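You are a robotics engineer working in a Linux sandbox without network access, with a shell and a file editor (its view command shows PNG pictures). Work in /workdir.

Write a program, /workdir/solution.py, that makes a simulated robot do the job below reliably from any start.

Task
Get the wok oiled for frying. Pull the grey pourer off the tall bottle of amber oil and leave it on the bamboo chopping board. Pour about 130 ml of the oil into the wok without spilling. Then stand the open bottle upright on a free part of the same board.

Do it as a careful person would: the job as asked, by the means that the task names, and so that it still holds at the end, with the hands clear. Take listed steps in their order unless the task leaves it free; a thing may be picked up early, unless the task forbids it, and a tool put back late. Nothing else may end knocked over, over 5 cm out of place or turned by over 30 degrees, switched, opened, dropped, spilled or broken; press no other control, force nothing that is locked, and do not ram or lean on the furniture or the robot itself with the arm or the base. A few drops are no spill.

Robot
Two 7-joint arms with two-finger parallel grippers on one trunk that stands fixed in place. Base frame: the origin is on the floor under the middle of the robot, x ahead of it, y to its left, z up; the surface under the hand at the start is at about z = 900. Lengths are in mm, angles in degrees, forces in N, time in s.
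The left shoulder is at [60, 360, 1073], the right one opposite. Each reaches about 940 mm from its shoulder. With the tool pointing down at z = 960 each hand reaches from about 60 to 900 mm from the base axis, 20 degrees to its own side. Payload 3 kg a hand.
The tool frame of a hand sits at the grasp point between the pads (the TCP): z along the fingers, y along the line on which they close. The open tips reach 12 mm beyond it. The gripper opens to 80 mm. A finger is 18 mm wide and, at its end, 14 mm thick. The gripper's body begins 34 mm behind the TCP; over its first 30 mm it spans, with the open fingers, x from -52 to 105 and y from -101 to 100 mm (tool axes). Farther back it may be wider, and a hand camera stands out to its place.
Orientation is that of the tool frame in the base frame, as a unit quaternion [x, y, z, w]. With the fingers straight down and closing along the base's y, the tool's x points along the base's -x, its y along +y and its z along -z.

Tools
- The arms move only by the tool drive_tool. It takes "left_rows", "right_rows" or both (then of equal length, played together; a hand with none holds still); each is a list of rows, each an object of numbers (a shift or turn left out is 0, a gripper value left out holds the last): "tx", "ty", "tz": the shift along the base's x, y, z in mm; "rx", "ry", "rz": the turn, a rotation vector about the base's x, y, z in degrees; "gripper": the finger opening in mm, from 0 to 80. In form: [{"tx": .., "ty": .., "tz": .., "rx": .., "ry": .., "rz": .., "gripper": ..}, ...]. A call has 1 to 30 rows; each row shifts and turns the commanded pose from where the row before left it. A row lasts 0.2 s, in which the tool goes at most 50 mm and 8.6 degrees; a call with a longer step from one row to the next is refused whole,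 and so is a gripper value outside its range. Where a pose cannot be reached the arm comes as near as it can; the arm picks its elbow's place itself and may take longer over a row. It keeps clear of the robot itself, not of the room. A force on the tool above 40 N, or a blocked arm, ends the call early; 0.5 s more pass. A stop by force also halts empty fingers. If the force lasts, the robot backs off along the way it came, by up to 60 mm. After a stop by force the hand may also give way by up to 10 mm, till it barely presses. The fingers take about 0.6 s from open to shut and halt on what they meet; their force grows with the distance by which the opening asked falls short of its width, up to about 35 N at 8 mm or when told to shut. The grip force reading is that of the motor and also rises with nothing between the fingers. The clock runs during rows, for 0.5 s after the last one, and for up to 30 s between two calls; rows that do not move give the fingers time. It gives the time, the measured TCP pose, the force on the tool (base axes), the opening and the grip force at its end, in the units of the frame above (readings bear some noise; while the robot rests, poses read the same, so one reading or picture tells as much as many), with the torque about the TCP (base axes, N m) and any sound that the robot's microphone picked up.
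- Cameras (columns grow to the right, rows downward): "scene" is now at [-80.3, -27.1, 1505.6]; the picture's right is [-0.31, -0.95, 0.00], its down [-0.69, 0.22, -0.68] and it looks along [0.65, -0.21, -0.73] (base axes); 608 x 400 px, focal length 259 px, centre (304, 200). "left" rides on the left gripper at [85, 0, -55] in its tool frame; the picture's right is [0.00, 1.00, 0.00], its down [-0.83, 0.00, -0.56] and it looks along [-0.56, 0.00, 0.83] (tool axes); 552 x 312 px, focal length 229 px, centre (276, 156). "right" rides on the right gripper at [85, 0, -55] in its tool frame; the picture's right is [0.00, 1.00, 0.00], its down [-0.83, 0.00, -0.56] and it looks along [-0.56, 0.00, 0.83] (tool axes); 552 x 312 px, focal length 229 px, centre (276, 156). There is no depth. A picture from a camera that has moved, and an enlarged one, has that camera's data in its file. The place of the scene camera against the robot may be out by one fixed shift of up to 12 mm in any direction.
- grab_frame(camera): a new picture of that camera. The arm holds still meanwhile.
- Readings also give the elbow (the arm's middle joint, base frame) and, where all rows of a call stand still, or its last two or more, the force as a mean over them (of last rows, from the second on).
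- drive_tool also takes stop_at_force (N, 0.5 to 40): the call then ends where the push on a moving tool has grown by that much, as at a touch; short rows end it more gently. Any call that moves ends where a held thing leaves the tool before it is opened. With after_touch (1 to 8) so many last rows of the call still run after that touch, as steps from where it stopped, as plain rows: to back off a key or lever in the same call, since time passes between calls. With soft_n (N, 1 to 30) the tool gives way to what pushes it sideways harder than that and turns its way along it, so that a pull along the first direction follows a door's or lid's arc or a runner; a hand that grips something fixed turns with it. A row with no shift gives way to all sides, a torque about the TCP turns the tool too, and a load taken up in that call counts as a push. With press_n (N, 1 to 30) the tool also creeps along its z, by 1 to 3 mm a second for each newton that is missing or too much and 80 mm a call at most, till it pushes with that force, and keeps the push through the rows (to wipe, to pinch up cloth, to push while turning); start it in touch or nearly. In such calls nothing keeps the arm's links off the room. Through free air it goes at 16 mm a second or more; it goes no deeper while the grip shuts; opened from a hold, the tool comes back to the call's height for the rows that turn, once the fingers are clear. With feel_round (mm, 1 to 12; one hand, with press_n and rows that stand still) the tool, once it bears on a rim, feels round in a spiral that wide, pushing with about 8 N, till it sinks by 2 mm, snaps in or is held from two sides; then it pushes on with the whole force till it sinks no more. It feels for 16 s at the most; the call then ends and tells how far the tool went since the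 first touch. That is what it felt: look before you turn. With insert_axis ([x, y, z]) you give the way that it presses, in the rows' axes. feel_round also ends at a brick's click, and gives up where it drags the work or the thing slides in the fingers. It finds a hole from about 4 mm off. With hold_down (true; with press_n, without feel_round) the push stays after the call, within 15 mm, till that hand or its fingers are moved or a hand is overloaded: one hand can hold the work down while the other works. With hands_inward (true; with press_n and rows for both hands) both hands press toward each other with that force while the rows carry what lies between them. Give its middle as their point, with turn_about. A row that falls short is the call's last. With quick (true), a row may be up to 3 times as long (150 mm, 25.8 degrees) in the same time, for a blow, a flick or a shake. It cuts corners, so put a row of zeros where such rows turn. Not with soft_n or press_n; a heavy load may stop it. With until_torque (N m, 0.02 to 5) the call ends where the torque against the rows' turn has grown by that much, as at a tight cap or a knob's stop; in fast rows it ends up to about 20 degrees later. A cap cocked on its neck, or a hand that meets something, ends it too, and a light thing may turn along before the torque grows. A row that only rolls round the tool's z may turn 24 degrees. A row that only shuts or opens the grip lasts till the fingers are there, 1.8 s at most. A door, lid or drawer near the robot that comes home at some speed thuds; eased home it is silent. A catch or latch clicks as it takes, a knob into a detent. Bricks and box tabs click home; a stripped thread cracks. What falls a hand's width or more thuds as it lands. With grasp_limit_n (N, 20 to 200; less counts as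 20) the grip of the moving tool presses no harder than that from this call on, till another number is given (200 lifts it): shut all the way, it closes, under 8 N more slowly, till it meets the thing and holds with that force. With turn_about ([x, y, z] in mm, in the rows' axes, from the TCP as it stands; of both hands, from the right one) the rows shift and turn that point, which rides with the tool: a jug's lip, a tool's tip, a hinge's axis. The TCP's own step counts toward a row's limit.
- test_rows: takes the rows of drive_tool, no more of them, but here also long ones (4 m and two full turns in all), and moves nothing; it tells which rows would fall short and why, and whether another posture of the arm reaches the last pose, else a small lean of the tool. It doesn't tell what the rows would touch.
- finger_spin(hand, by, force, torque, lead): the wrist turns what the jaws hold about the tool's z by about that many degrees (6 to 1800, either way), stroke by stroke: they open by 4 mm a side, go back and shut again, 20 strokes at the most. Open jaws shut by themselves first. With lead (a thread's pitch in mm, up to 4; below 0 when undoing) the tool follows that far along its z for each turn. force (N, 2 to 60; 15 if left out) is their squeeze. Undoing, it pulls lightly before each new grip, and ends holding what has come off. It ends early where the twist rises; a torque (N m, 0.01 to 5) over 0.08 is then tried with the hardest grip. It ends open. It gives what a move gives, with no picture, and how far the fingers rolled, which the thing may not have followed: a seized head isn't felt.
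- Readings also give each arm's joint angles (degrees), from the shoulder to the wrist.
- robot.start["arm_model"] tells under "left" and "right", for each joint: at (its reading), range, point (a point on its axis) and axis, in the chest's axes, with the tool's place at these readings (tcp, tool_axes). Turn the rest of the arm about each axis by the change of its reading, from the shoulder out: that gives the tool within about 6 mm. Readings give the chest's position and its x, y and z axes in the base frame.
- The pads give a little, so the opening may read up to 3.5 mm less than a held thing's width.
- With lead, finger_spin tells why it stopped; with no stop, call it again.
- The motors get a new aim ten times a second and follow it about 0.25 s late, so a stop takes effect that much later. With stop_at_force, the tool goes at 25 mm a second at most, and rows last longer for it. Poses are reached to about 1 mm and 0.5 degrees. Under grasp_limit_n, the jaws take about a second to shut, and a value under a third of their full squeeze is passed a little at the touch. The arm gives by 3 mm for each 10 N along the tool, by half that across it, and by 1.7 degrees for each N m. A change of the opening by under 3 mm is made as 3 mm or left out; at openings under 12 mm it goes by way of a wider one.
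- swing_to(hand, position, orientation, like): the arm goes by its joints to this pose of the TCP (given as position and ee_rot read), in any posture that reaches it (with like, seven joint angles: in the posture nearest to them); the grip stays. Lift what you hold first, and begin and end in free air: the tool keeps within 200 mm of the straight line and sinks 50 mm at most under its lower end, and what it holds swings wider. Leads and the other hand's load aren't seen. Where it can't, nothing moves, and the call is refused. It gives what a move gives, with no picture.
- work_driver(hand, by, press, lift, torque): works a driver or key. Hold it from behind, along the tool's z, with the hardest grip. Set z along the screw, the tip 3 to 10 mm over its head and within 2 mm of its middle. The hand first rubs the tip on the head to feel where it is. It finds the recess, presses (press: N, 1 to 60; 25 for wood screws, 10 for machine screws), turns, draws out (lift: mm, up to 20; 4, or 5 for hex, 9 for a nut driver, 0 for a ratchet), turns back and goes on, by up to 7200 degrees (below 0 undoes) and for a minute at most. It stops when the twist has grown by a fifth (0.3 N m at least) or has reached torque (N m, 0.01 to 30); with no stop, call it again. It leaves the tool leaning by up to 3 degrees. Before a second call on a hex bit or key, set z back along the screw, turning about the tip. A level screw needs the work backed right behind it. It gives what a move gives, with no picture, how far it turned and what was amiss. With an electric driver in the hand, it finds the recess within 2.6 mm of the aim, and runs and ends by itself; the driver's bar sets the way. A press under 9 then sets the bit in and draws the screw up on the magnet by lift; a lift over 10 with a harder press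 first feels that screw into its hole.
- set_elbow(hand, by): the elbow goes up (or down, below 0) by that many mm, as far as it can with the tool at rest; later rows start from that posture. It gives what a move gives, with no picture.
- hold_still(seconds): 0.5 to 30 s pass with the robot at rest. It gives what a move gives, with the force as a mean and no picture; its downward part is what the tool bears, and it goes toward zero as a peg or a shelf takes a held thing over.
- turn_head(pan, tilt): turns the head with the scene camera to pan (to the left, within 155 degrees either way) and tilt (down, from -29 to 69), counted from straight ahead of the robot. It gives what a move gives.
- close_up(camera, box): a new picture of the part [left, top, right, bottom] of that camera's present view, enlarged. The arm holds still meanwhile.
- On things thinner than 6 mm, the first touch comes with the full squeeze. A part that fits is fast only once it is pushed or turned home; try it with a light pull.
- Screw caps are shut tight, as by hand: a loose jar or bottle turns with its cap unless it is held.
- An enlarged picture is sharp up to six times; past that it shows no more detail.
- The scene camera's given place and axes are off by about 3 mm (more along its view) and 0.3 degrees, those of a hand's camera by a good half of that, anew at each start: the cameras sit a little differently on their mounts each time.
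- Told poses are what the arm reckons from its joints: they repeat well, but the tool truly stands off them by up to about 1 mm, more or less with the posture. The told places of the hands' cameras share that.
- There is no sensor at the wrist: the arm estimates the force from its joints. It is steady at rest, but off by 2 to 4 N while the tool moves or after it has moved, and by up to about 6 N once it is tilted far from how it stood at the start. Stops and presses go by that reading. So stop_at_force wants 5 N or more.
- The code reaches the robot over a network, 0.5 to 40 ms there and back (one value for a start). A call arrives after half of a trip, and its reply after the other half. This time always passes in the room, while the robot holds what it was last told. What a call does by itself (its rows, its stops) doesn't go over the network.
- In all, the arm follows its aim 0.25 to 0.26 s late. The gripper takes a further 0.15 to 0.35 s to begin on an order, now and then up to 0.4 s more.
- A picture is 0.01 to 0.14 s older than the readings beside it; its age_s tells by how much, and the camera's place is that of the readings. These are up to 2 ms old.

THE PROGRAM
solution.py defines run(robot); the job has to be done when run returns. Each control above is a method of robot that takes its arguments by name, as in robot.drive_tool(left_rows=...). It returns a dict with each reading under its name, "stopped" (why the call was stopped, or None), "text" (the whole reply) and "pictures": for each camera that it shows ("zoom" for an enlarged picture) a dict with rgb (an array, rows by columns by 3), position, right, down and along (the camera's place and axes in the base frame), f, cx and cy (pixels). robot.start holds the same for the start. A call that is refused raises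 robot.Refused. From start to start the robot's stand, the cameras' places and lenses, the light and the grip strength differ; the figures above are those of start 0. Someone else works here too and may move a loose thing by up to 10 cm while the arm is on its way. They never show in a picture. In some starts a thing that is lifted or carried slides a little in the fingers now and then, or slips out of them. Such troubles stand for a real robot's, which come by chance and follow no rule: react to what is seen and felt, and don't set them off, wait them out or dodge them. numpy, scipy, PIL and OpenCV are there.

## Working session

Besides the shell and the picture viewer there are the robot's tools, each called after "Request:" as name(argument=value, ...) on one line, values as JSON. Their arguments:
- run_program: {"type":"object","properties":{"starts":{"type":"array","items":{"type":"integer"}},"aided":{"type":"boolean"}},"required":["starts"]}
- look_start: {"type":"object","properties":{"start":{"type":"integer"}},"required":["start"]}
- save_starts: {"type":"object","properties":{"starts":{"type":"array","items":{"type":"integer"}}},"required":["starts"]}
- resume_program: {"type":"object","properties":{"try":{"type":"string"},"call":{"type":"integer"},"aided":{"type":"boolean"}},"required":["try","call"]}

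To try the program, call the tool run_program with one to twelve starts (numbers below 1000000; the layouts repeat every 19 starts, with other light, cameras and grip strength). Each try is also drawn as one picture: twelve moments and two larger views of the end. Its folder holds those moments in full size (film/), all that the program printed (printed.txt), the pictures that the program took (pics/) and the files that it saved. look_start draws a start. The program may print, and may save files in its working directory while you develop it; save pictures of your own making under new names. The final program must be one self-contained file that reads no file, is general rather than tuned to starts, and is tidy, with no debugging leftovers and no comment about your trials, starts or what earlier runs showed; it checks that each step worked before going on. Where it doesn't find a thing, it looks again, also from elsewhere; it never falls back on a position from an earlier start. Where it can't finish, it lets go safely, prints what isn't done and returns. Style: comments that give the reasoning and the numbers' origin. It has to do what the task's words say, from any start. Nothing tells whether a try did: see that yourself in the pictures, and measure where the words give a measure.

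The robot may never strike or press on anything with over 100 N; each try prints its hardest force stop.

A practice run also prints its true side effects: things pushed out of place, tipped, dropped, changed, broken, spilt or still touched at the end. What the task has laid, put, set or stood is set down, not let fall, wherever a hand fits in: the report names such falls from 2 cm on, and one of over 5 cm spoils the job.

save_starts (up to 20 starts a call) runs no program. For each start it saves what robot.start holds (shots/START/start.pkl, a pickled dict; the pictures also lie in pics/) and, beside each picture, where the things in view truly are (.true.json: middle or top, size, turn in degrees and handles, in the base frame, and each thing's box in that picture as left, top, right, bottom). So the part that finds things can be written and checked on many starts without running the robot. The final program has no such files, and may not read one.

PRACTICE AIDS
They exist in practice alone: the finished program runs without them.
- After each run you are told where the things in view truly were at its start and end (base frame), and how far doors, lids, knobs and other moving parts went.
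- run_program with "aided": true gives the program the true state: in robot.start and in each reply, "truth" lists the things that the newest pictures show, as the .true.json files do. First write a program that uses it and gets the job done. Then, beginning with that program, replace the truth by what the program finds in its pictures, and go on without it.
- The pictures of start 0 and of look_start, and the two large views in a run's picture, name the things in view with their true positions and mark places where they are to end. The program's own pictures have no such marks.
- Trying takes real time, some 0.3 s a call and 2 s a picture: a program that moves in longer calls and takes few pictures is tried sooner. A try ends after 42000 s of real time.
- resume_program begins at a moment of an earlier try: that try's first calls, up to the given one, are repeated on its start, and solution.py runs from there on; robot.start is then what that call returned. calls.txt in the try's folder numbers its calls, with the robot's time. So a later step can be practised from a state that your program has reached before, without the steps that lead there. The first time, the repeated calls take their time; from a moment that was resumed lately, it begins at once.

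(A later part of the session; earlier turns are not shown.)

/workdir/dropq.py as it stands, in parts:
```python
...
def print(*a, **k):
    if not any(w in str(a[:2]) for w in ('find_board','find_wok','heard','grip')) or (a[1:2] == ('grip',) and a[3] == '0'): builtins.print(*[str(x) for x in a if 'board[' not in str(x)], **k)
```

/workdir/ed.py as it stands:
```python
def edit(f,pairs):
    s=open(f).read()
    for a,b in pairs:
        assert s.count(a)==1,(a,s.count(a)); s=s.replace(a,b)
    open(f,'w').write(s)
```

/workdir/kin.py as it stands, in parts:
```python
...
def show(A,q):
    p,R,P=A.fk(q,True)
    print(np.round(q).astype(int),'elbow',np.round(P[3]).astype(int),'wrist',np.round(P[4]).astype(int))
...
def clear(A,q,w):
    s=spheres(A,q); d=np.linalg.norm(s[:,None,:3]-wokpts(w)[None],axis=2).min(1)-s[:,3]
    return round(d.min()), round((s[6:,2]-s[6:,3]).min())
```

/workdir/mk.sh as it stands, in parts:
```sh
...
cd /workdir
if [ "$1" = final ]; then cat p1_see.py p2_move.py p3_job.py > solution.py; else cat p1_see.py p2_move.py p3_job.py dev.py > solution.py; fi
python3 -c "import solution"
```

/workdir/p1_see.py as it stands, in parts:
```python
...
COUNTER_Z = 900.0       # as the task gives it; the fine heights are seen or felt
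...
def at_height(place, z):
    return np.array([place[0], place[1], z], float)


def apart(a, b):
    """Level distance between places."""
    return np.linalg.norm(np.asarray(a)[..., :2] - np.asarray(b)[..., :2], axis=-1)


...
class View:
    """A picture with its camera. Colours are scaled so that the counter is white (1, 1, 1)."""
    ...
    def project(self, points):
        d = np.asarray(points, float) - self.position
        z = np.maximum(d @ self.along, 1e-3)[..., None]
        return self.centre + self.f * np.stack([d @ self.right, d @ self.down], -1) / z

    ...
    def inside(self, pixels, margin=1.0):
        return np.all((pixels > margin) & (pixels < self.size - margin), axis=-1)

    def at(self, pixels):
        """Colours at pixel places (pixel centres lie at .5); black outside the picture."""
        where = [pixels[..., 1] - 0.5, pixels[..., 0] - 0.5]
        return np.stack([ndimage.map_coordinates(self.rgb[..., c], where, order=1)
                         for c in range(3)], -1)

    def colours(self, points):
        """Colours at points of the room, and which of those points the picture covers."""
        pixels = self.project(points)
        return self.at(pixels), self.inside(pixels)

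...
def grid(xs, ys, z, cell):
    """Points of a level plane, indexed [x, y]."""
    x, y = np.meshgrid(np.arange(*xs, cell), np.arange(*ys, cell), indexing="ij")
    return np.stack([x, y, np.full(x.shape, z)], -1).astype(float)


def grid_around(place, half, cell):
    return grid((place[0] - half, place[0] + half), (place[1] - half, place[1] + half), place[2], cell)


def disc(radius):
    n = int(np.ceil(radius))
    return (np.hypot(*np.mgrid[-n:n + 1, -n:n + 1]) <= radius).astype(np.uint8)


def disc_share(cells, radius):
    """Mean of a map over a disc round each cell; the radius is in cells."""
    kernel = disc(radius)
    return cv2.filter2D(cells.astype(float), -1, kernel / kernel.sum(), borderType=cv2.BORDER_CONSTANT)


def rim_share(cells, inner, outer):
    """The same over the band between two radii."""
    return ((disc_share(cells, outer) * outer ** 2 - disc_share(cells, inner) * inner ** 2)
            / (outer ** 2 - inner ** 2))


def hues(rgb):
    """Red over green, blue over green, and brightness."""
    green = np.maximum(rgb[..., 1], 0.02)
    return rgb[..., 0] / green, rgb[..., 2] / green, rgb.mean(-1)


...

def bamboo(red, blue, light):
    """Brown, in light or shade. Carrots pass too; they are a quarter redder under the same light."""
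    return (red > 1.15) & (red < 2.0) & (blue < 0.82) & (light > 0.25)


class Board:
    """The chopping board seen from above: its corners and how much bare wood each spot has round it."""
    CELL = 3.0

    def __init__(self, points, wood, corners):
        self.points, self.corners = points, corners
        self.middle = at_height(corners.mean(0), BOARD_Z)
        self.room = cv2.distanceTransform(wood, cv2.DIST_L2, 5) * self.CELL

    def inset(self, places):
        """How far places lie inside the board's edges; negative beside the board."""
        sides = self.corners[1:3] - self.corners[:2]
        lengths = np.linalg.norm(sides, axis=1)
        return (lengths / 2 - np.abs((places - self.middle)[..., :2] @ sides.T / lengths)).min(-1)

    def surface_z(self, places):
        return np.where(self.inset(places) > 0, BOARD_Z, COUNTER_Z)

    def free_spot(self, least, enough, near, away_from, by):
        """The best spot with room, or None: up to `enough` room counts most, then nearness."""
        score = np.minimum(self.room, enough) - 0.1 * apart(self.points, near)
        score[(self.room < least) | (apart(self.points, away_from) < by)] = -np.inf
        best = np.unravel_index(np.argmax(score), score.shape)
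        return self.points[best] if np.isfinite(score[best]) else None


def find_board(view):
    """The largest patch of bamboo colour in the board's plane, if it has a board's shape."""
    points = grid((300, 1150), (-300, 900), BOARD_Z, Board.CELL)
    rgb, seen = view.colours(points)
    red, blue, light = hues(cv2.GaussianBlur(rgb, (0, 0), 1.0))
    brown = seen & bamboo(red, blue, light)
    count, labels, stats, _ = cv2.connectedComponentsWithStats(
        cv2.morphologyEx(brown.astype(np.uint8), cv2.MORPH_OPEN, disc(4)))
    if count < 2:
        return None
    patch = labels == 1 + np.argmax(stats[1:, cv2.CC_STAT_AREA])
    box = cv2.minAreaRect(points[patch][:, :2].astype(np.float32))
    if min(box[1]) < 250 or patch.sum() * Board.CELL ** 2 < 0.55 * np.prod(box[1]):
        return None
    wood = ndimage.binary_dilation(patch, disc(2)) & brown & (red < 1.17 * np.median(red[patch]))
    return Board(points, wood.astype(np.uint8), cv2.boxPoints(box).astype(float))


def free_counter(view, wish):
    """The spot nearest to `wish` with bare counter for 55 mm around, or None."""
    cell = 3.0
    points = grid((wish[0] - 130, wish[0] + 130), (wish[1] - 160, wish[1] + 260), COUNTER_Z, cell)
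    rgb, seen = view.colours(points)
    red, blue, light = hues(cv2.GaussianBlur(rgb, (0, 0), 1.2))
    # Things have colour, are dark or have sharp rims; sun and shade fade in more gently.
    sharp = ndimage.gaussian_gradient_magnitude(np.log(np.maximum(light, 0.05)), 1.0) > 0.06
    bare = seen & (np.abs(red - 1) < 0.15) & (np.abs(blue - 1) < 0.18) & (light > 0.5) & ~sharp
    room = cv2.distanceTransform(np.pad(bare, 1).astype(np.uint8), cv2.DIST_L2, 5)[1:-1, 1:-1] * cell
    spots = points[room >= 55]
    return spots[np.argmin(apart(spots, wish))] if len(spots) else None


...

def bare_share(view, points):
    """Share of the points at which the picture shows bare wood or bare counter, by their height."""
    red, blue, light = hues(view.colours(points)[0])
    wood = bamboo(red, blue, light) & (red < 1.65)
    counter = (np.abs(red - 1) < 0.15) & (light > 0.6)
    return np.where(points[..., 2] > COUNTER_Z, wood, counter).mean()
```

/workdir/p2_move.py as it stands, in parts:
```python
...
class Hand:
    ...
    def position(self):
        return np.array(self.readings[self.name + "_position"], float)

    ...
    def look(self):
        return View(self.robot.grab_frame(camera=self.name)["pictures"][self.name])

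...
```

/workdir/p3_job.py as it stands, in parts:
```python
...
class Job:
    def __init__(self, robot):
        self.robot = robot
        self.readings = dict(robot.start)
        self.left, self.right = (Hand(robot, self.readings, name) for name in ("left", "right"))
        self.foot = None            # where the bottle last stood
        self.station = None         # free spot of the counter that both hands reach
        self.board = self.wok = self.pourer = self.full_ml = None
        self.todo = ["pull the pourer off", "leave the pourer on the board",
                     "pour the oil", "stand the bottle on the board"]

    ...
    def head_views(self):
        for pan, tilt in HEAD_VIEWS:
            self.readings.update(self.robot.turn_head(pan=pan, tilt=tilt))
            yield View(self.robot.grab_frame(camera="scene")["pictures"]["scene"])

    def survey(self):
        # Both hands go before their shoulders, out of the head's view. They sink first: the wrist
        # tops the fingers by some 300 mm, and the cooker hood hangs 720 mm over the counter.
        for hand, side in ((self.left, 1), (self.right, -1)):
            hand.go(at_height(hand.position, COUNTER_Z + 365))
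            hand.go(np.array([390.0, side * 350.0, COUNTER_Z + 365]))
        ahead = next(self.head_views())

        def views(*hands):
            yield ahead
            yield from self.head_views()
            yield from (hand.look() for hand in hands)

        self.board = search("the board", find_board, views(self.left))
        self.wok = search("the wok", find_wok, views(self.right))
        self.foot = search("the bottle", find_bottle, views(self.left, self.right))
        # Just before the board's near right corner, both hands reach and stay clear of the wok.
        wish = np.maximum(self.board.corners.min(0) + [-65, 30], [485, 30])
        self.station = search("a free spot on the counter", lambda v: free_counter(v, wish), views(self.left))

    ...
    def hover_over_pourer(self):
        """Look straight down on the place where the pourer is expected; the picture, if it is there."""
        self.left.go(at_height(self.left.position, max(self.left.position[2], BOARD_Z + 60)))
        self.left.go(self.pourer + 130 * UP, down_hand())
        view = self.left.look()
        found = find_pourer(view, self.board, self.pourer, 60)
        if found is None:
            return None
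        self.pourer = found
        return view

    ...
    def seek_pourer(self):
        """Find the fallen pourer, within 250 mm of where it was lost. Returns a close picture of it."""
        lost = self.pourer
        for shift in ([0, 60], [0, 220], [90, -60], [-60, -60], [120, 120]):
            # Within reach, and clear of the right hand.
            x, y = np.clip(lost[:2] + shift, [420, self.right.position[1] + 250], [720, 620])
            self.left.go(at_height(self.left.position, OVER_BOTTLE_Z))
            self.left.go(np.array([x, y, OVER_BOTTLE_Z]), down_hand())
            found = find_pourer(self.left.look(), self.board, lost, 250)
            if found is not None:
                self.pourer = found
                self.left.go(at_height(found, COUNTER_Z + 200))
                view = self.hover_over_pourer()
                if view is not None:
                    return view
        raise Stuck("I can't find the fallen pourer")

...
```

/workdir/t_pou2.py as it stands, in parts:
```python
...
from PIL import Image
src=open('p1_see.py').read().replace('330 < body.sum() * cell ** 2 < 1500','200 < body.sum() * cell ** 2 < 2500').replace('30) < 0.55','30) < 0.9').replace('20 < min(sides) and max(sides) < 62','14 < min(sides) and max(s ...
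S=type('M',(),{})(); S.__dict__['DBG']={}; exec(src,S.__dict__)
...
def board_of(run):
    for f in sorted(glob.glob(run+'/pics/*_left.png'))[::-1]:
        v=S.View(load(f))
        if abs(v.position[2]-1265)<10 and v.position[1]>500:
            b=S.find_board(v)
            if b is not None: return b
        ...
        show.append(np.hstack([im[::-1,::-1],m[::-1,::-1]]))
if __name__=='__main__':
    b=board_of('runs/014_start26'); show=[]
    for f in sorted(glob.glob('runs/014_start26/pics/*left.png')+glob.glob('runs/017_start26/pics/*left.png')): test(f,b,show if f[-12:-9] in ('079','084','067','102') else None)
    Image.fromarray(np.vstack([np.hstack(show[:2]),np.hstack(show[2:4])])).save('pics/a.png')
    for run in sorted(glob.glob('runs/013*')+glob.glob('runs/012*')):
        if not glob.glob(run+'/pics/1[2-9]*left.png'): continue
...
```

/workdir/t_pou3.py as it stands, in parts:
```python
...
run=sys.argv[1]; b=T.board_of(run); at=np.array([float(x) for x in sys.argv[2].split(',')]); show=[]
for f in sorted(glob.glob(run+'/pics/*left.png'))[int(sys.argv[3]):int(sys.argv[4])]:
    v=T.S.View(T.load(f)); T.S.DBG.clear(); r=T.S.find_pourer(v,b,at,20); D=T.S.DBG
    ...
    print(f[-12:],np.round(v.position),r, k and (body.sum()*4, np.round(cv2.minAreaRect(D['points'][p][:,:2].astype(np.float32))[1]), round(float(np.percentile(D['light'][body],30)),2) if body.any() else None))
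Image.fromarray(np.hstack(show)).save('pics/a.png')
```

View /workdir/pics/b.png

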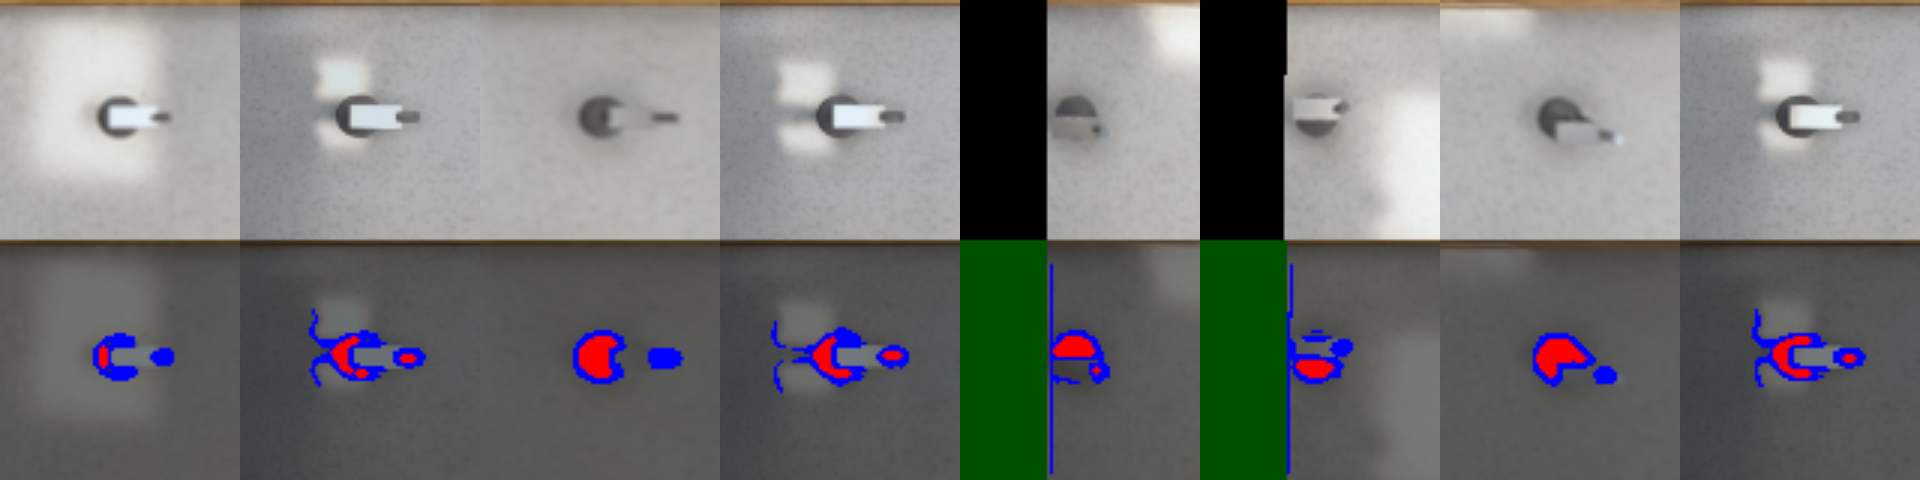

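```bash
cd /workdir && cp p1_see.py p1_b.py && python3 - <<'E'
s=open('p1_see.py').read()
a=s.index('def free_counter'); b=s.index('def bare_share')
new='''def bare_counter(view, points):
    """Which points of a grid show bare counter."""
    rgb, seen = view.colours(points)
    red, blue, light = hues(cv2.GaussianBlur(rgb, (0, 0), 1.2))
    # Things have colour, are dark or have sharp rims; sun and shade fade in more gently.
    sharp = ndimage.gaussian_gradient_magnitude(np.log(np.maximum(light, 0.05)), 1.0) > 0.06
    return seen & (np.abs(red - 1) < 0.15) & (np.abs(blue - 1) < 0.18) & (light > 0.5) & ~sharp


def free_counter(view, wish):
    """The spot nearest to `wish` with bare counter for 55 mm around, or None."""
    points = grid((wish[0] - 130, wish[0] + 130), (wish[1] - 160, wish[1] + 260), COUNTER_Z, CELL)
    bare = np.pad(bare_counter(view, points), 1).astype(np.uint8)
    spots = points[cv2.distanceTransform(bare, cv2.DIST_L2, 5)[1:-1, 1:-1] * CELL >= 55]
    return spots[np.argmin(apart(spots, wish))] if len(spots) else None


def find_pourer(view, earlier, board, near, within):
    """Place of the pourer on the board or the counter, or None.

    It is a lone grey patch, some 30 mm across. Dishes and spoons have such patches too,
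    so it is sought only on the board and where the `earlier` picture shows bare counter.
    """
    points = grid_around(near, within + 50, CELL)
    points[..., 2] = board.surface_z(points)
    pixels, inset = view.project(points), board.inset(points)
    red, blue, light = hues(view.at(pixels))
    around = ndimage.grey_closing(np.minimum(light, 1.0), size=int(56 / CELL))      # patches of sun count as white
    grey = (red < 1.25) & (blue > 0.8) & ((light < 0.72 * around) | (inset > 6))
    grey = ndimage.binary_closing(grey, disc(9 / CELL))     # bridges the lid, which mirrors the lights
    hidden = ~view.inside(pixels) | (pixels[..., 1] > view.centre[1] + 0.25 * view.f)   # by the fingers
    score = disc_share(grey & ~hidden, 15 / CELL) - 2 * rim_share(grey | hidden, 30 / CELL, 45 / CELL)
    taken = disc_share(~bare_counter(earlier, points) & (inset < -20), 30 / CELL) > 0.15
    reachable = np.hypot(points[..., 0], points[..., 1]) < 950
    peaks = points[(score > 0.4) & (score == ndimage.maximum_filter(score, 9)) & ~taken & reachable]
    peaks = peaks[apart(peaks, near) < within]
    if not len(peaks):
        return None
    patch = points[grey & (apart(points, peaks[np.argmin(apart(peaks, near))]) < 26)]
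    sight = patch.mean(0) - view.position
    middle = view.position + sight * (1 + 9 / sight[2])     # about 9 mm up, standing or lying
    return at_height(middle, board.surface_z(middle))


'''
s=s[:a]+new+s[b:]
s=s.replace('''    CELL = 3.0

    def __init__(self, points, wood, corners):''','''
    def __init__(self, points, wood, corners):''').replace('self.CELL','CELL').replace('Board.CELL','CELL')
s=s.replace('''def bamboo(red, blue, light):''','''CELL = 3.0      # mesh of the maps


def bamboo(red, blue, light):''')
open('p1_see.py','w').write(s)
E
cat > t_pou.py <<'E'
import json,glob,sys,time,re,numpy as np,cv2
from PIL import Image
src=open('p1_see.py').read().replace("    if not len(peaks):\n","    DBG.update(locals()); DBG['rgb']=view.at(pixels)\n    if not len(peaks):\n")
S=type('M',(),{})(); S.__dict__['DBG']={}; exec(src,S.__dict__)
def load(f):
    d=json.load(open(f[:-4]+'.json')); d['rgb']=np.array(Image.open(f).convert('RGB')); return d
def board_of(run):
    for f in sorted(glob.glob(run+'/pics/*_left.png'))[::-1]:
        v=S.View(load(f))
        if abs(v.position[2]-1265)<10 and v.position[1]>500:
            b=S.find_board(v)
            if b is not None: return b
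def head_of(run):
    return S.View(load(sorted(glob.glob(run+'/pics/*_scene.png'))[1]))
def test(f,b,h,show=None):
    v=S.View(load(f)); near=v.position+[0,-120,0]; near[2]=900; S.DBG.clear(); t=time.time()
    r=S.find_pourer(v,h,b,near,300); D=S.DBG
    sc=D['score']; pk=(sc>0.25)&(sc==S.ndimage.maximum_filter(sc,9))&D['reachable']
    seen=[]
    out=[]
    for p,s,tk in zip(D['points'][pk],sc[pk],D['taken'][pk]):
        if any(S.apart(p,q)<15 for q in seen): continue
        seen.append(p); out.append(f"({p[0]:.0f},{p[1]:.0f}){s:.2f}{'x' if tk else ''}")
    print(f[5:].replace('/pics','').replace('_left.png',''),int(v.position[2]),None if r is None else np.round(r),*out)
    if show is not None:
        im=np.clip(D['rgb']*170,0,255).astype(np.uint8); m=im.copy()//2; m[D['taken']]=(0,0,255); m[D['grey']]=(255,0,0); m[D['hidden']]//=3
        show.append(np.hstack([im[::-1,::-1],m[::-1,::-1]]))
if __name__=='__main__':
    b=board_of('runs/014_start26'); h=head_of('runs/013_start26'); show=[]
    for f in sorted(glob.glob('runs/014_start26/pics/*left.png')+glob.glob('runs/01[789]_start26/pics/*left.png')+glob.glob('runs/02*_start26/pics/*left.png')): test(f,b,h,show if f[5:8]+f[-12:-9] in ('022079','017084','022075','022091') else None)
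    Image.fromarray(cv2.resize(np.vstack([np.hstack(show[:2]),np.hstack(show[2:4])]),None,fx=2,fy=2)).save('pics/a.png')
    for run in sorted(glob.glob('runs/013*')+glob.glob('runs/012*')):
        if not glob.glob(run+'/pics/1[0-9]*left.png'): continue
        test(sorted(glob.glob(run+'/pics/*left.png'))[-1],board_of(run),head_of(run))
E
python3 t_pou.py
```

```text
014_start26/062 1264 [720. 495. 918.] (287,219)0.32x (290,279)0.32x (290,306)0.32x (290,360)0.32 (290,402)0.32 (290,504)0.38 (293,186)0.32x (293,375)0.32 (293,462)0.37 (725,495)0.86
014_start26/067 1263 [715. 497. 918.] (287,530)0.32 (290,251)0.32x (290,395)0.32 (293,281)0.32x (293,314)0.32x (293,338)0.32x (293,353)0.32 (293,368)0.32 (293,434)0.32 (293,449)0.32 (293,503)0.33 (293,566)0.32 (716,494)0.92 (743,581)0.52x
014_start26/069 1232 [715. 496. 918.] (279,441)0.70 (282,504)0.73 (720,489)0.96 (828,261)0.83
017_start26/063 1265 None (289,288)0.26x (289,318)0.26x (289,501)0.29 (292,375)0.26 (295,240)0.29x (295,333)0.26x (295,357)0.26 (295,393)0.26 (298,426)0.26 (298,441)0.26
017_start26/076 1265 None
017_start26/079 1265 [426.  44. 900.] (269,34)0.50 (272,10)0.51 (272,94)0.51 (275,283)0.51x (278,169)0.50x (281,226)0.50x (425,34)1.00 (611,52)0.87 (809,250)0.73
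017_start26/084 1086 [611.  68. 900.] (414,42)1.00 (612,60)0.89 (699,18)0.25x
017_start26/102 1104 None
017_start26/106 1265 None
017_start26/110 1265 None (709,595)0.25x
017_start26/114 1103 None
017_start26/131 1103 None
017_start26/135 1266 None
017_start26/138 1265 None (277,474)0.73 (283,399)0.77
017_start26/143 1104 None
017_start26/159 1103 None
017_start26/163 1265 None
017_start26/166 1265 None (282,425)0.73 (286,380)0.74
017_start26/171 1103 None
018_start26/063 1265 None (289,272)0.29x (289,308)0.26x (289,416)0.26 (289,443)0.26 (295,323)0.26x (295,344)0.26 (295,377)0.26 (295,395)0.26 (295,497)0.29
018_start26/076 1265 None
018_start26/079 1265 [488. 198. 900.] (269,10)0.51 (272,34)0.51 (272,103)0.47 (275,280)0.52x (278,166)0.50x (281,223)0.48x (488,190)0.43 (611,55)0.86 (695,19)0.26x (809,250)0.72
018_start26/083 1265 [488. 199. 900.] (264,404)0.37 (273,137)0.48 (273,161)0.48 (273,191)0.49 (279,260)0.48x (282,335)0.46x (489,191)0.75 (810,251)0.70 (816,215)0.61
018_start26/086 1265 [612.  75. 918.] (249,-126)0.55 (282,-158)0.32 (291,142)0.26 (291,160)0.26x (609,-60)0.74 (615,70)0.74 (705,-84)0.92x (795,-152)0.32x (831,-80)0.88x (894,-152)0.61x
018_start26/090 1264 [607.  69. 900.] (200,-124)0.85x (248,-82)0.43 (251,-25)0.33 (254,8)0.34 (254,32)0.32 (263,104)0.33 (272,146)0.32 (611,-61)0.92 (611,62)0.80 (707,-79)0.94x
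018_start26/093 1265 [491. 196. 900.] (287,350)0.75x (488,191)0.73 (614,50)0.86
020_start26/073 1265 [541. 225. 900.] (289,411)0.26 (289,429)0.26 (292,294)0.28x (292,336)0.26x (292,351)0.26 (292,366)0.26 (298,498)0.29 (541,216)0.93
020_start26/076 1266 [543. 227. 900.] (271,6)0.53 (271,69)0.51 (274,279)0.54x (277,168)0.50x (280,219)0.48x (544,225)0.81 (610,57)0.85 (697,15)0.25 (811,249)0.74
020_start26/080 1263 [541. 225. 900.] (264,401)0.39 (270,140)0.48 (270,161)0.48 (270,185)0.48 (273,458)0.26 (276,251)0.49x (276,326)0.48x (543,215)0.79 (810,254)0.69
020_start26/083 1266 [611.  72. 900.] (245,-122)0.59 (278,-160)0.38 (287,110)0.27 (287,154)0.28 (296,136)0.28 (611,-58)0.92 (611,68)0.85 (671,-154)0.34x (704,-86)0.97x (830,-80)0.90x (893,-152)0.62x
020_start26/087 1265 [606.  66. 900.] (200,-125)0.78x (248,-50)0.37 (248,-11)0.35 (254,31)0.32 (266,100)0.34 (272,145)0.36 (611,-59)0.87 (611,61)0.63 (707,-77)0.87x
020_start26/090 1266 [542. 226. 900.] (284,346)0.74x (542,220)0.87 (616,52)0.88
020_start26/095 1085 [542. 226. 900.] (543,219)0.92
021_start26/073 1266 [523. 259. 900.] (299,332)0.29x (299,386)0.26 (299,434)0.26 (299,506)0.29 (518,251)1.00
021_start26/076 1265 [524. 261. 900.] (269,-4)0.50 (269,65)0.49 (272,107)0.47 (275,281)0.51x (278,167)0.48x (281,224)0.49x (524,263)0.94 (608,56)0.88 (695,20)0.26x (809,251)0.73
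021_start26/081 1086 [523. 259. 900.] (521,257)0.98
021_start26/091 1265 [522. 258. 900.] (517,253)1.00
021_start26/094 1266 [524. 260. 900.] (272,371)0.45 (281,80)0.48 (281,119)0.48 (281,161)0.48x (284,65)0.48 (284,245)0.54x (284,263)0.55x (524,257)0.89 (617,50)0.92 (848,275)0.30 (851,176)0.49
021_start26/099 1086 [524. 260. 900.] (523,253)0.97
021_start26/109 1266 [523. 259. 900.] (520,251)1.00
021_start26/112 1264 [523. 259. 900.] (273,367)0.42 (282,40)0.48 (282,106)0.48 (285,88)0.48 (285,136)0.48 (285,157)0.48x (285,181)0.48x (285,199)0.48x (285,229)0.48x (285,280)0.49x (285,295)0.49x (522,259)0.87 (615,49)0.90 (831,76)0.44 (852,175)0.49 (852,274)0.30
021_start26/117 1085 [523. 260. 900.] (520,258)0.98
021_start26/126 1265 [521. 258. 900.] (517,251)1.00
021_start26/129 1265 [523. 260. 900.] (271,364)0.35 (280,64)0.48 (280,82)0.48 (280,130)0.48 (283,103)0.48 (283,190)0.54x (283,256)0.51x (283,289)0.51x (523,256)0.89 (616,52)0.89 (850,178)0.48 (850,274)0.31
021_start26/134 1084 [523. 260. 900.] (521,257)0.95
022_start26/067 1266 [488. 197. 900.] (293,440)0.27 (293,464)0.27 (296,359)0.27 (299,380)0.28 (299,500)0.29 (485,191)0.52
022_start26/075 1264 [487. 199. 900.] (269,-9)0.50 (272,66)0.50 (272,108)0.45 (275,279)0.53x (278,168)0.50x (281,219)0.49x (488,192)0.48 (611,48)0.80 (695,18)0.27x (809,252)0.73
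022_start26/079 1085 [488. 200. 900.] (488,194)0.69
022_start26/083 1265 [487. 201. 900.] (264,404)0.38 (270,128)0.48 (270,164)0.48 (273,188)0.48x (276,254)0.48x (279,332)0.47x (486,194)0.76 (810,254)0.69 (813,218)0.57
022_start26/087 1085 [487. 200. 900.] (488,195)0.63
022_start26/091 1266 [612.  74. 918.] (247,-127)0.56 (280,-160)0.33 (613,-61)0.97 (613,68)0.78 (706,-85)0.95x (796,-154)0.34x (829,-82)0.88x (892,-154)0.60x
022_start26/094 1264 [606.  66. 900.] (200,-125)0.82x (248,-74)0.37 (248,-14)0.34 (248,34)0.32 (254,-35)0.34 (269,103)0.33 (272,145)0.32 (608,-56)0.93 (611,61)0.77 (707,-77)0.86x
022_start26/098 1265 [491. 198. 900.] (285,349)0.77x (486,193)0.69 (615,55)0.88
022_start26/102 1085 [488. 199. 900.] (487,193)0.72
012_start10/131 1266 None (348,358)0.34 (351,253)0.32x (351,304)0.33 (351,322)0.32 (351,415)0.33 (354,439)0.34 (354,517)0.37
012_start11/130 1265 [752. 482. 918.] (293,433)0.26 (293,457)0.26 (299,229)0.31 (299,289)0.26 (299,313)0.26 (299,361)0.28 (299,418)0.26 (299,496)0.37 (755,481)0.97
012_start12/148 1265 [597. 606. 900.] (288,550)0.37 (294,298)0.32x (294,331)0.32x (294,358)0.32x (294,394)0.32x (294,436)0.34 (294,493)0.31 (600,604)0.50 (753,529)0.95
012_start13/131 1266 None (341,316)0.32x (341,412)0.32 (341,427)0.32 (341,448)0.32 (341,496)0.32 (341,544)0.45 (344,340)0.32 (344,370)0.32 (347,472)0.32
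012_start9/132 1265 [754. 533. 918.] (292,305)0.26 (292,374)0.26 (292,479)0.27 (298,344)0.26 (298,437)0.26 (301,260)0.26 (301,404)0.26 (301,452)0.26 (301,524)0.35 (757,533)0.96
013_start20/101 1265 [755. 527. 918.] (293,375)0.32x (293,414)0.32 (293,438)0.32 (293,501)0.33 (293,525)0.33 (296,255)0.32x (296,483)0.32 (296,573)0.32 (299,285)0.32x (299,327)0.32x (299,342)0.32x (299,393)0.32 (299,459)0.32 (758,528)0.97
013_start21/100 1266 None (340,302)0.28 (343,413)0.27 (346,251)0.29x (346,338)0.25 (346,515)0.33 (349,398)0.26
013_start22/100 1264 [757. 481. 918.] (762,480)0.98
013_start23/145 1265 [805. 429. 918.] (340,161)0.26 (343,200)0.26 (343,242)0.26 (343,257)0.26 (343,305)0.29 (343,473)0.37 (346,179)0.26x (349,368)0.26 (349,389)0.26 (349,422)0.26 (808,428)0.98
013_start24/100 1265 [758. 527. 918.] (294,537)0.28 (762,525)0.97
013_start27/101 1266 [807. 425. 918.] (340,173)0.26x (340,188)0.26x (340,284)0.26x (340,302)0.26x (340,332)0.26x (340,374)0.26 (340,392)0.26 (340,470)0.32 (343,149)0.26x (343,203)0.26x (343,239)0.26x (346,263)0.26x (346,359)0.26x (346,413)0.26 (808,425)0.97
013_start28/101 1266 [757. 528. 918.] (301,251)0.32x (301,308)0.30 (301,356)0.26 (301,404)0.26 (301,428)0.26 (301,458)0.26 (301,524)0.37 (760,527)0.97
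```

View /workdir/pics/a.png

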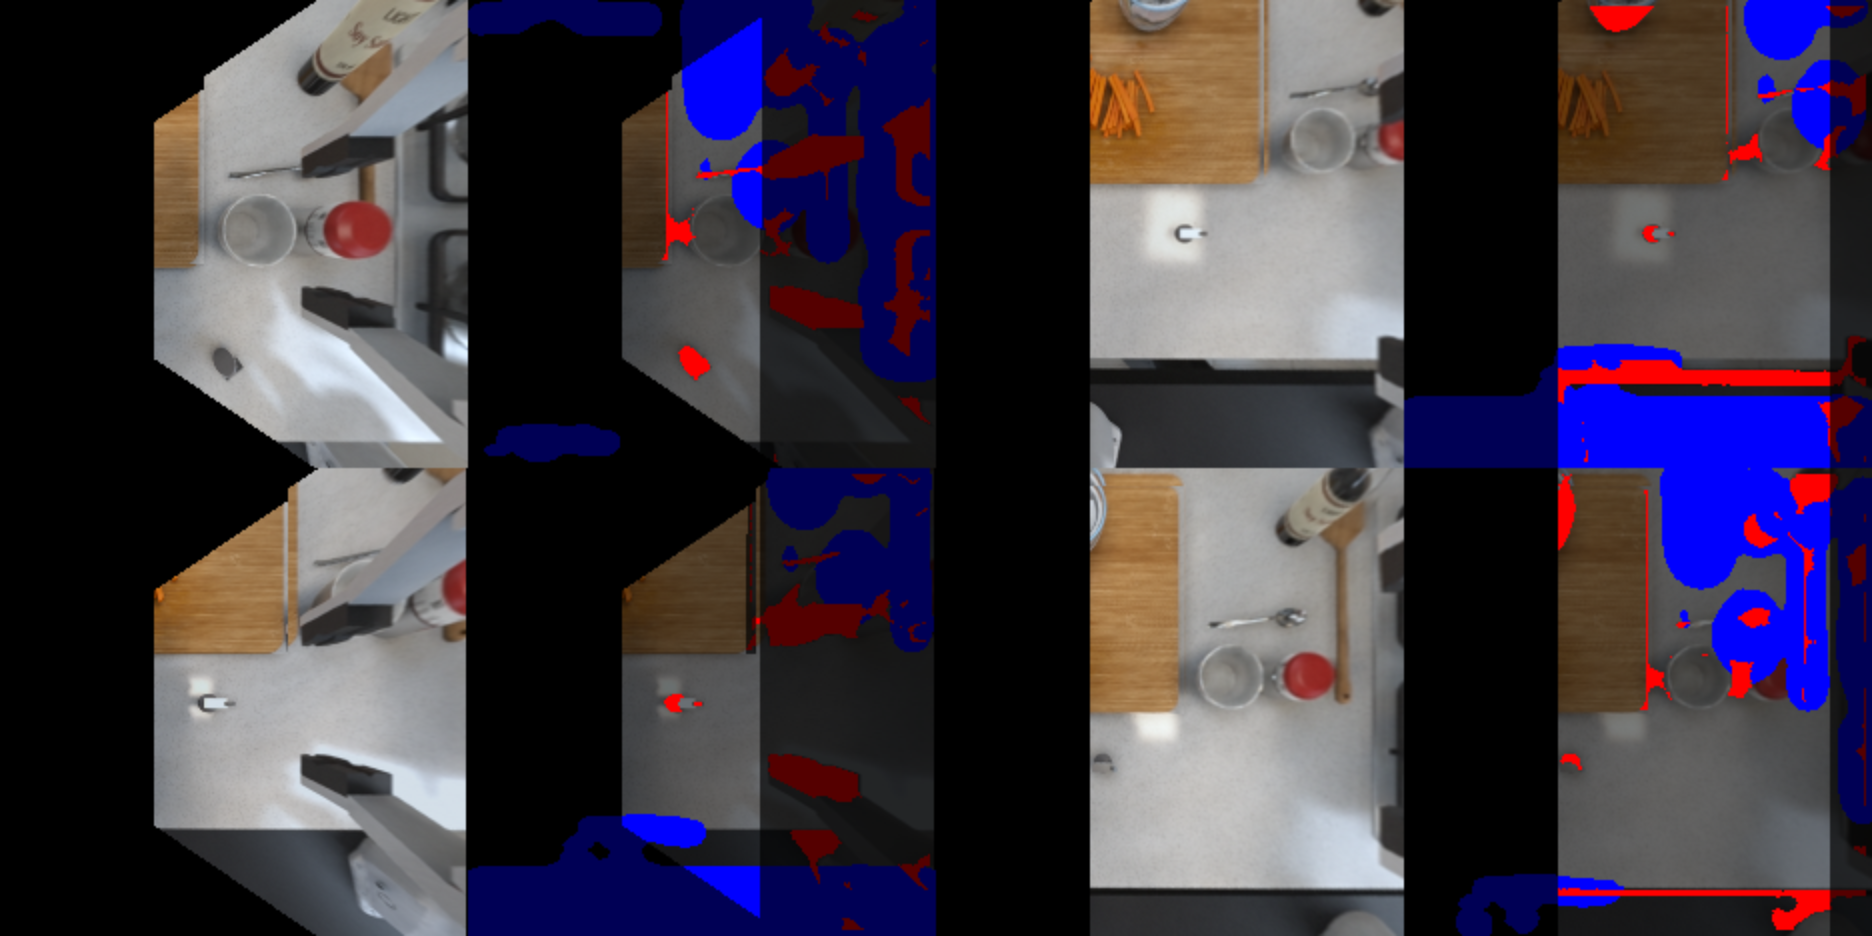

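```bash
cd /workdir && cp p1_b.py p1_see.py && python3 - <<'E'
s=open('p1_see.py').read()
a=s.index('def find_pourer'); b=s.index('def bare_share')
new='''def find_pourer(view, earlier, board, near, within):
    """Place of the pourer on the board or the counter, or None.

    It is a lone grey patch, some 30 mm across. Dishes and their shadows have such patches
    too, so it is sought only on the board and where the `earlier` picture shows plain counter.
    """
    points = grid_around(near, within + 50, CELL)
    points[..., 2] = board.surface_z(points)
    pixels, inset = view.project(points), board.inset(points)

    def shade(light):       # against the surroundings; patches of sun count as white
        return light / np.maximum(ndimage.grey_closing(np.minimum(light, 1.0), size=int(56 / CELL)), 0.05)

    red, blue, light = hues(view.at(pixels))
    grey = (red < 1.25) & (blue > 0.8) & ((shade(light) < 0.72) | (inset > 12))
    grey = ndimage.binary_closing(grey, disc(9 / CELL))     # bridges the lid, which mirrors the lights
    hidden = ~view.inside(pixels) | (pixels[..., 1] > view.centre[1] + 0.25 * view.f)   # by the fingers
    score = disc_share(grey & ~hidden, 15 / CELL) - 2 * rim_share(grey | hidden, 30 / CELL, 45 / CELL)
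    before = hues(cv2.GaussianBlur(earlier.colours(points)[0], (0, 0), 1.0))[2]
    marked = ndimage.binary_closing((shade(before) < 0.88) | (before < 0.5), disc(20 / CELL)) & (inset < -15)
    possible = (disc_share(marked, 36 / CELL) < 0.15) & (apart(points, [0, 0]) < 950)       # the hand's reach
    peaks = points[(score > 0.4) & (score == ndimage.maximum_filter(score, 9)) & possible]
    peaks = peaks[apart(peaks, near) < within]
    if not len(peaks):
        return None
    sight = points[grey & (apart(points, peaks[np.argmin(apart(peaks, near))]) < 26)].mean(0) - view.position
    middle = view.position + sight * (1 + 9 / sight[2])     # about 9 mm up, standing or lying
    return at_height(middle, board.surface_z(middle))


'''
s=s[:a]+new+s[b:]
s=s.replace('''    CELL = 3.0

    def __init__(self, points, wood, corners):''','''
    def __init__(self, points, wood, corners):''').replace('self.CELL','CELL').replace('Board.CELL','CELL')
s=s.replace('''def bamboo(red, blue, light):''','''CELL = 3.0      # mesh of the maps


def bamboo(red, blue, light):''')
s=s.replace("    cell = 3.0\n","").replace("COUNTER_Z, cell)","COUNTER_Z, CELL)").replace("[1:-1, 1:-1] * cell","[1:-1, 1:-1] * CELL")
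open('p1_see.py','w').write(s)
E
sed -i "s/(sc>0.25)&(sc==S.ndimage.maximum_filter(sc,9))&D\['reachable'\]/(sc>0.35)\&(sc==S.ndimage.maximum_filter(sc,9))\&(S.apart(D['points'],near)<300)/; s/D\['taken'\]\[pk\]/~D['possible'][pk]/; s/m\[D\['taken'\]\]/m[D['marked']]/" t_pou.py; python3 t_pou.py | grep -v 'None$'
```

```text
014_start26/062 1264 [720. 495. 918.] (725,495)0.86
014_start26/067 1263 [715. 497. 918.] (716,494)0.92 (743,581)0.52x (806,581)0.42x (878,572)0.46x
014_start26/069 1232 [715. 496. 918.] (720,489)0.96
017_start26/079 1265 [426.  44. 900.] (272,10)0.51 (272,34)0.50 (272,94)0.51 (275,283)0.51x (278,169)0.50 (281,226)0.50 (425,37)1.00 (611,52)0.97x
017_start26/084 1086 [424.  46. 900.] (414,42)1.00 (612,60)0.94x
017_start26/110 1265 None (832,580)0.35x
018_start26/079 1265 [488. 198. 900.] (269,10)0.51 (272,34)0.51 (272,100)0.47 (275,280)0.52x (278,166)0.50 (281,223)0.48 (488,190)0.43 (611,55)0.94x
018_start26/083 1265 [488. 199. 900.] (264,404)0.37 (273,191)0.49 (279,260)0.48x (282,335)0.46x (489,191)0.75
018_start26/086 1265 None (609,-60)0.74x (612,66)0.78x (705,-84)0.92x
018_start26/090 1264 None (251,-85)0.43x (611,-61)0.92x (611,62)0.85x
018_start26/093 1265 [491. 196. 900.] (488,191)0.73 (614,50)0.93x
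020_start26/073 1265 [541. 225. 900.] (541,219)0.93
020_start26/076 1266 [543. 227. 900.] (271,69)0.51 (274,279)0.54x (277,168)0.50 (280,219)0.48 (544,225)0.81 (610,57)0.96x
020_start26/080 1263 [541. 225. 900.] (264,401)0.39 (270,185)0.48 (276,251)0.49x (276,326)0.48x (543,215)0.79
020_start26/083 1266 [612.  70. 900.] (611,-58)0.92x (614,68)0.91 (704,-86)0.97x
020_start26/087 1265 None (248,-50)0.37 (248,-11)0.35 (272,145)0.36 (611,-59)0.87x (611,61)0.71x
020_start26/090 1266 [542. 226. 900.] (542,220)0.87 (616,49)0.96x
020_start26/095 1085 [542. 226. 900.] (543,219)0.92
021_start26/073 1266 [523. 259. 900.] (518,254)1.00
021_start26/076 1265 [524. 261. 900.] (269,65)0.49 (275,281)0.51x (278,167)0.48 (281,224)0.49 (524,260)0.94 (611,50)0.97x
021_start26/081 1086 [523. 259. 900.] (521,257)0.98
021_start26/091 1265 [522. 258. 900.] (517,253)1.00
021_start26/094 1266 [524. 260. 900.] (272,371)0.45x (284,134)0.48 (284,158)0.48 (284,245)0.54 (284,263)0.55x (521,257)0.89 (617,50)0.96x
021_start26/099 1086 [524. 260. 900.] (523,253)0.97
021_start26/109 1266 [522. 259. 900.] (517,254)1.00
021_start26/112 1264 [523. 259. 900.] (273,367)0.42x (282,115)0.48 (282,163)0.48 (282,196)0.48 (282,235)0.48 (282,286)0.49x (522,259)0.87 (618,49)0.94x
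021_start26/117 1085 [523. 260. 900.] (520,258)0.98
021_start26/126 1265 [521. 258. 900.] (517,254)1.00
021_start26/129 1265 [523. 260. 900.] (283,127)0.48 (283,190)0.54 (283,235)0.51 (283,256)0.51x (283,289)0.51x (523,256)0.89 (616,49)0.96x
021_start26/134 1084 [523. 260. 900.] (521,257)0.95
022_start26/067 1266 [488. 197. 900.] (485,191)0.52
022_start26/075 1264 [487. 199. 900.] (272,66)0.50 (272,108)0.45 (275,279)0.53x (278,168)0.50 (281,219)0.49 (488,192)0.48 (611,51)0.82x
022_start26/079 1085 [488. 200. 900.] (488,194)0.69
022_start26/083 1265 [487. 201. 900.] (264,404)0.38 (273,188)0.48 (276,254)0.48x (279,332)0.47x (486,194)0.76
022_start26/087 1085 [487. 200. 900.] (488,195)0.63
022_start26/091 1266 None (613,-61)0.97x (613,68)0.79x (706,-85)0.95x
022_start26/094 1264 None (251,-74)0.37x (608,-56)0.93x (611,61)0.88x
022_start26/098 1265 [491. 198. 900.] (486,193)0.69 (615,52)0.94x
022_start26/102 1085 [488. 199. 900.] (487,193)0.72
012_start10/131 1266 None (819,529)0.97x
012_start11/130 1265 [752. 482. 918.] (755,481)0.97
012_start12/148 1265 [597. 606. 900.] (600,604)0.50 (753,529)0.95
012_start13/131 1266 None (785,631)0.56x (809,535)0.95x (851,631)0.43x (920,628)0.38x
012_start9/132 1265 [754. 533. 918.] (757,533)0.96
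013_start20/101 1265 [755. 527. 918.] (758,528)0.97
013_start21/100 1266 None (805,530)0.96x
013_start22/100 1264 [757. 481. 918.] (762,480)0.98
013_start23/145 1265 [805. 429. 918.] (808,428)0.98
013_start24/100 1265 [758. 527. 918.] (762,525)0.97
013_start27/101 1266 [807. 425. 918.] (808,425)0.97
013_start28/101 1266 [757. 528. 918.] (760,527)0.97
```

View /workdir/pics/a.png

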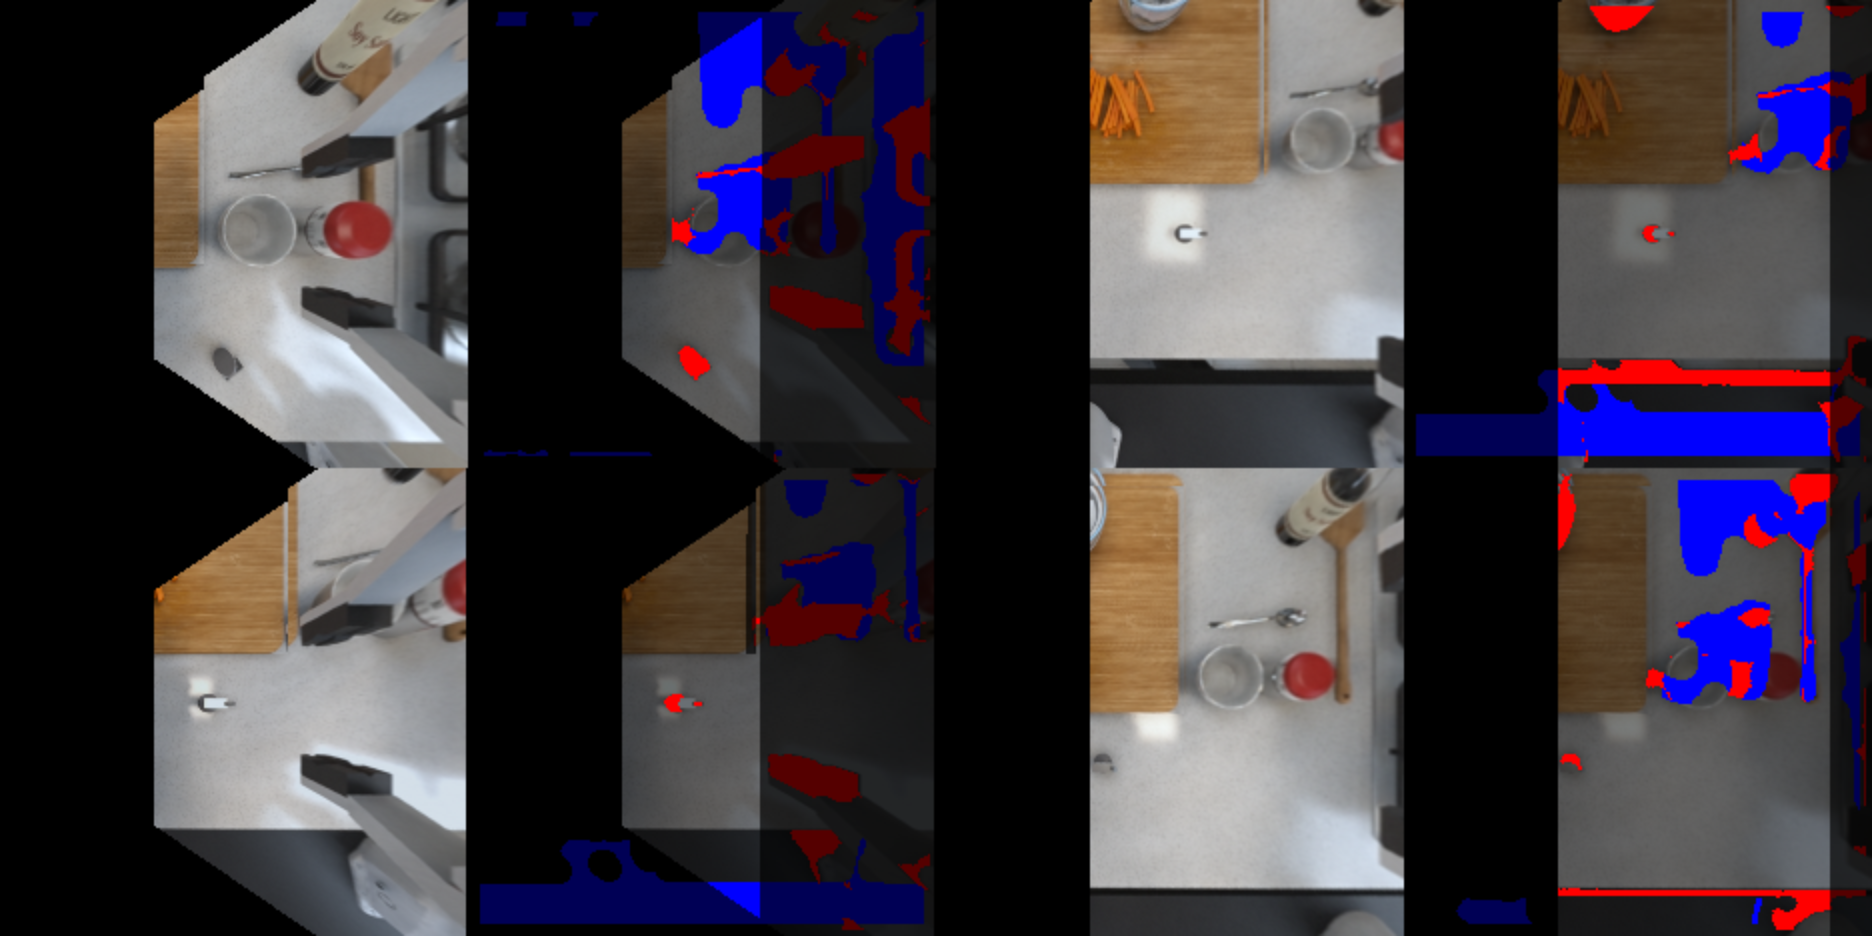

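```bash
cd /workdir && python3 - <<'E'
from ed import edit
edit('p1_see.py',[("- 2 * rim_share(grey | hidden, 30 / CELL, 45 / CELL)","- 4 * rim_share(grey | hidden, 32 / CELL, 45 / CELL)"),
("(disc_share(marked, 36 / CELL) < 0.15)","(disc_share(marked, 45 / CELL) < 0.12)"),("(score > 0.4)","(score > 0.35)")])
edit('p3_job.py',[("        ahead = next(self.head_views())\n","        self.overview = next(self.head_views())\n"),
("            yield ahead\n","            yield self.overview\n"),
("self.board = self.wok = self.pourer = self.full_ml = None","self.overview = self.board = self.wok = self.pourer = self.full_ml = None"),
("find_pourer(view, self.board, self.pourer, 60)","find_pourer(view, self.overview, self.board, self.pourer, 60)"),
("find_pourer(self.left.look(), self.board, lost, 250)","find_pourer(self.left.look(), self.overview, self.board, lost, 250)")])
E
python3 t_pou.py | grep -v 'None$'; grep -n "turn_head" runs/013_start26/calls.txt | head -3; cat runs/013_start26/pics/007_scene.json | head -c 600
```

```text
014_start26/062 1264 [720. 495. 918.] (725,495)0.87
014_start26/067 1263 [715. 497. 918.] (716,494)0.93
014_start26/069 1232 [715. 496. 918.] (720,489)0.97
017_start26/079 1265 [426.  44. 900.] (425,37)1.01 (611,52)0.97x
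017_start26/084 1086 [424.  46. 900.] (414,42)1.01 (612,60)0.94x
018_start26/079 1265 [488. 198. 900.] (488,190)0.43 (611,55)0.96x
018_start26/083 1265 [488. 199. 900.] (489,191)0.72
018_start26/086 1265 None (609,-60)0.75x (615,70)0.76x (705,-84)0.93x
018_start26/090 1264 None (611,-61)0.93x (611,62)0.83x
018_start26/093 1265 [491. 196. 900.] (485,191)0.73 (614,50)0.90x
020_start26/073 1265 [541. 225. 900.] (541,219)0.94
020_start26/076 1266 [543. 227. 900.] (544,225)0.82 (610,57)0.97x
020_start26/080 1263 [541. 225. 900.] (543,215)0.79
020_start26/083 1266 None (614,-58)0.93x (614,68)0.90x (704,-86)0.98x
020_start26/087 1265 None (608,58)0.68x (614,-62)0.86x
020_start26/090 1266 [542. 226. 900.] (542,220)0.88 (616,49)0.95x
020_start26/095 1085 [542. 226. 900.] (543,219)0.93
021_start26/073 1266 [523. 259. 900.] (518,254)1.01
021_start26/076 1265 [524. 261. 900.] (524,263)0.94 (611,50)0.97x
021_start26/081 1086 [523. 259. 900.] (521,257)0.99
021_start26/091 1265 [522. 258. 900.] (517,253)1.01
021_start26/094 1266 [524. 260. 900.] (521,257)0.89 (617,50)0.96x
021_start26/099 1086 [523. 260. 900.] (520,259)0.98
021_start26/109 1266 [522. 259. 900.] (517,254)1.01
021_start26/112 1264 [523. 259. 900.] (522,259)0.88 (615,49)0.94x
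021_start26/117 1085 [523. 260. 900.] (520,258)0.99
021_start26/126 1265 [521. 258. 900.] (517,251)1.01
021_start26/129 1265 [523. 260. 900.] (523,259)0.89 (616,49)0.97x
021_start26/134 1084 [523. 260. 900.] (521,257)0.97
022_start26/067 1266 [488. 199. 900.] (485,200)0.35
022_start26/075 1264 [487. 199. 900.] (488,192)0.48 (611,48)0.83x
022_start26/079 1085 [488. 200. 900.] (488,194)0.66
022_start26/083 1265 [487. 201. 900.] (486,194)0.74
022_start26/087 1085 [487. 200. 900.] (488,195)0.58
022_start26/091 1266 None (613,-61)0.98x (613,68)0.78x (706,-85)0.96x
022_start26/094 1264 None (608,-56)0.92x (611,61)0.83x
022_start26/098 1265 [491. 198. 900.] (486,193)0.68 (618,49)0.93x
022_start26/102 1085 [488. 199. 900.] (487,193)0.68
012_start10/131 1266 None (819,529)0.98x
012_start11/130 1265 [752. 482. 918.] (755,481)0.98
012_start12/148 1265 [751. 529. 918.] (600,604)0.48x (753,529)0.96
012_start13/131 1266 None (809,535)0.97x
012_start9/132 1265 [754. 533. 918.] (757,533)0.97
013_start20/101 1265 [755. 527. 918.] (758,528)0.98
013_start21/100 1266 None (805,530)0.97x
013_start22/100 1264 [757. 481. 918.] (762,480)0.99
013_start23/145 1265 [805. 429. 918.] (808,428)0.99
013_start24/100 1265 [758. 527. 918.] (762,525)0.98
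013_start27/101 1266 [807. 425. 918.] (808,425)0.98
013_start28/101 1266 [757. 528. 918.] (760,527)0.98
5:5 7.6 s turn_head
{"position": [-64.3, 0.0, 1529.9], "right": [0.0003, -1.0, 0.0], "down": [-0.5313, -0.0002, -0.8472], "along": [0.8472, 0.0003, -0.5313], "f": 296.7, "cx": 304.0, "cy": 200.0, "age_s": 0.033}
```

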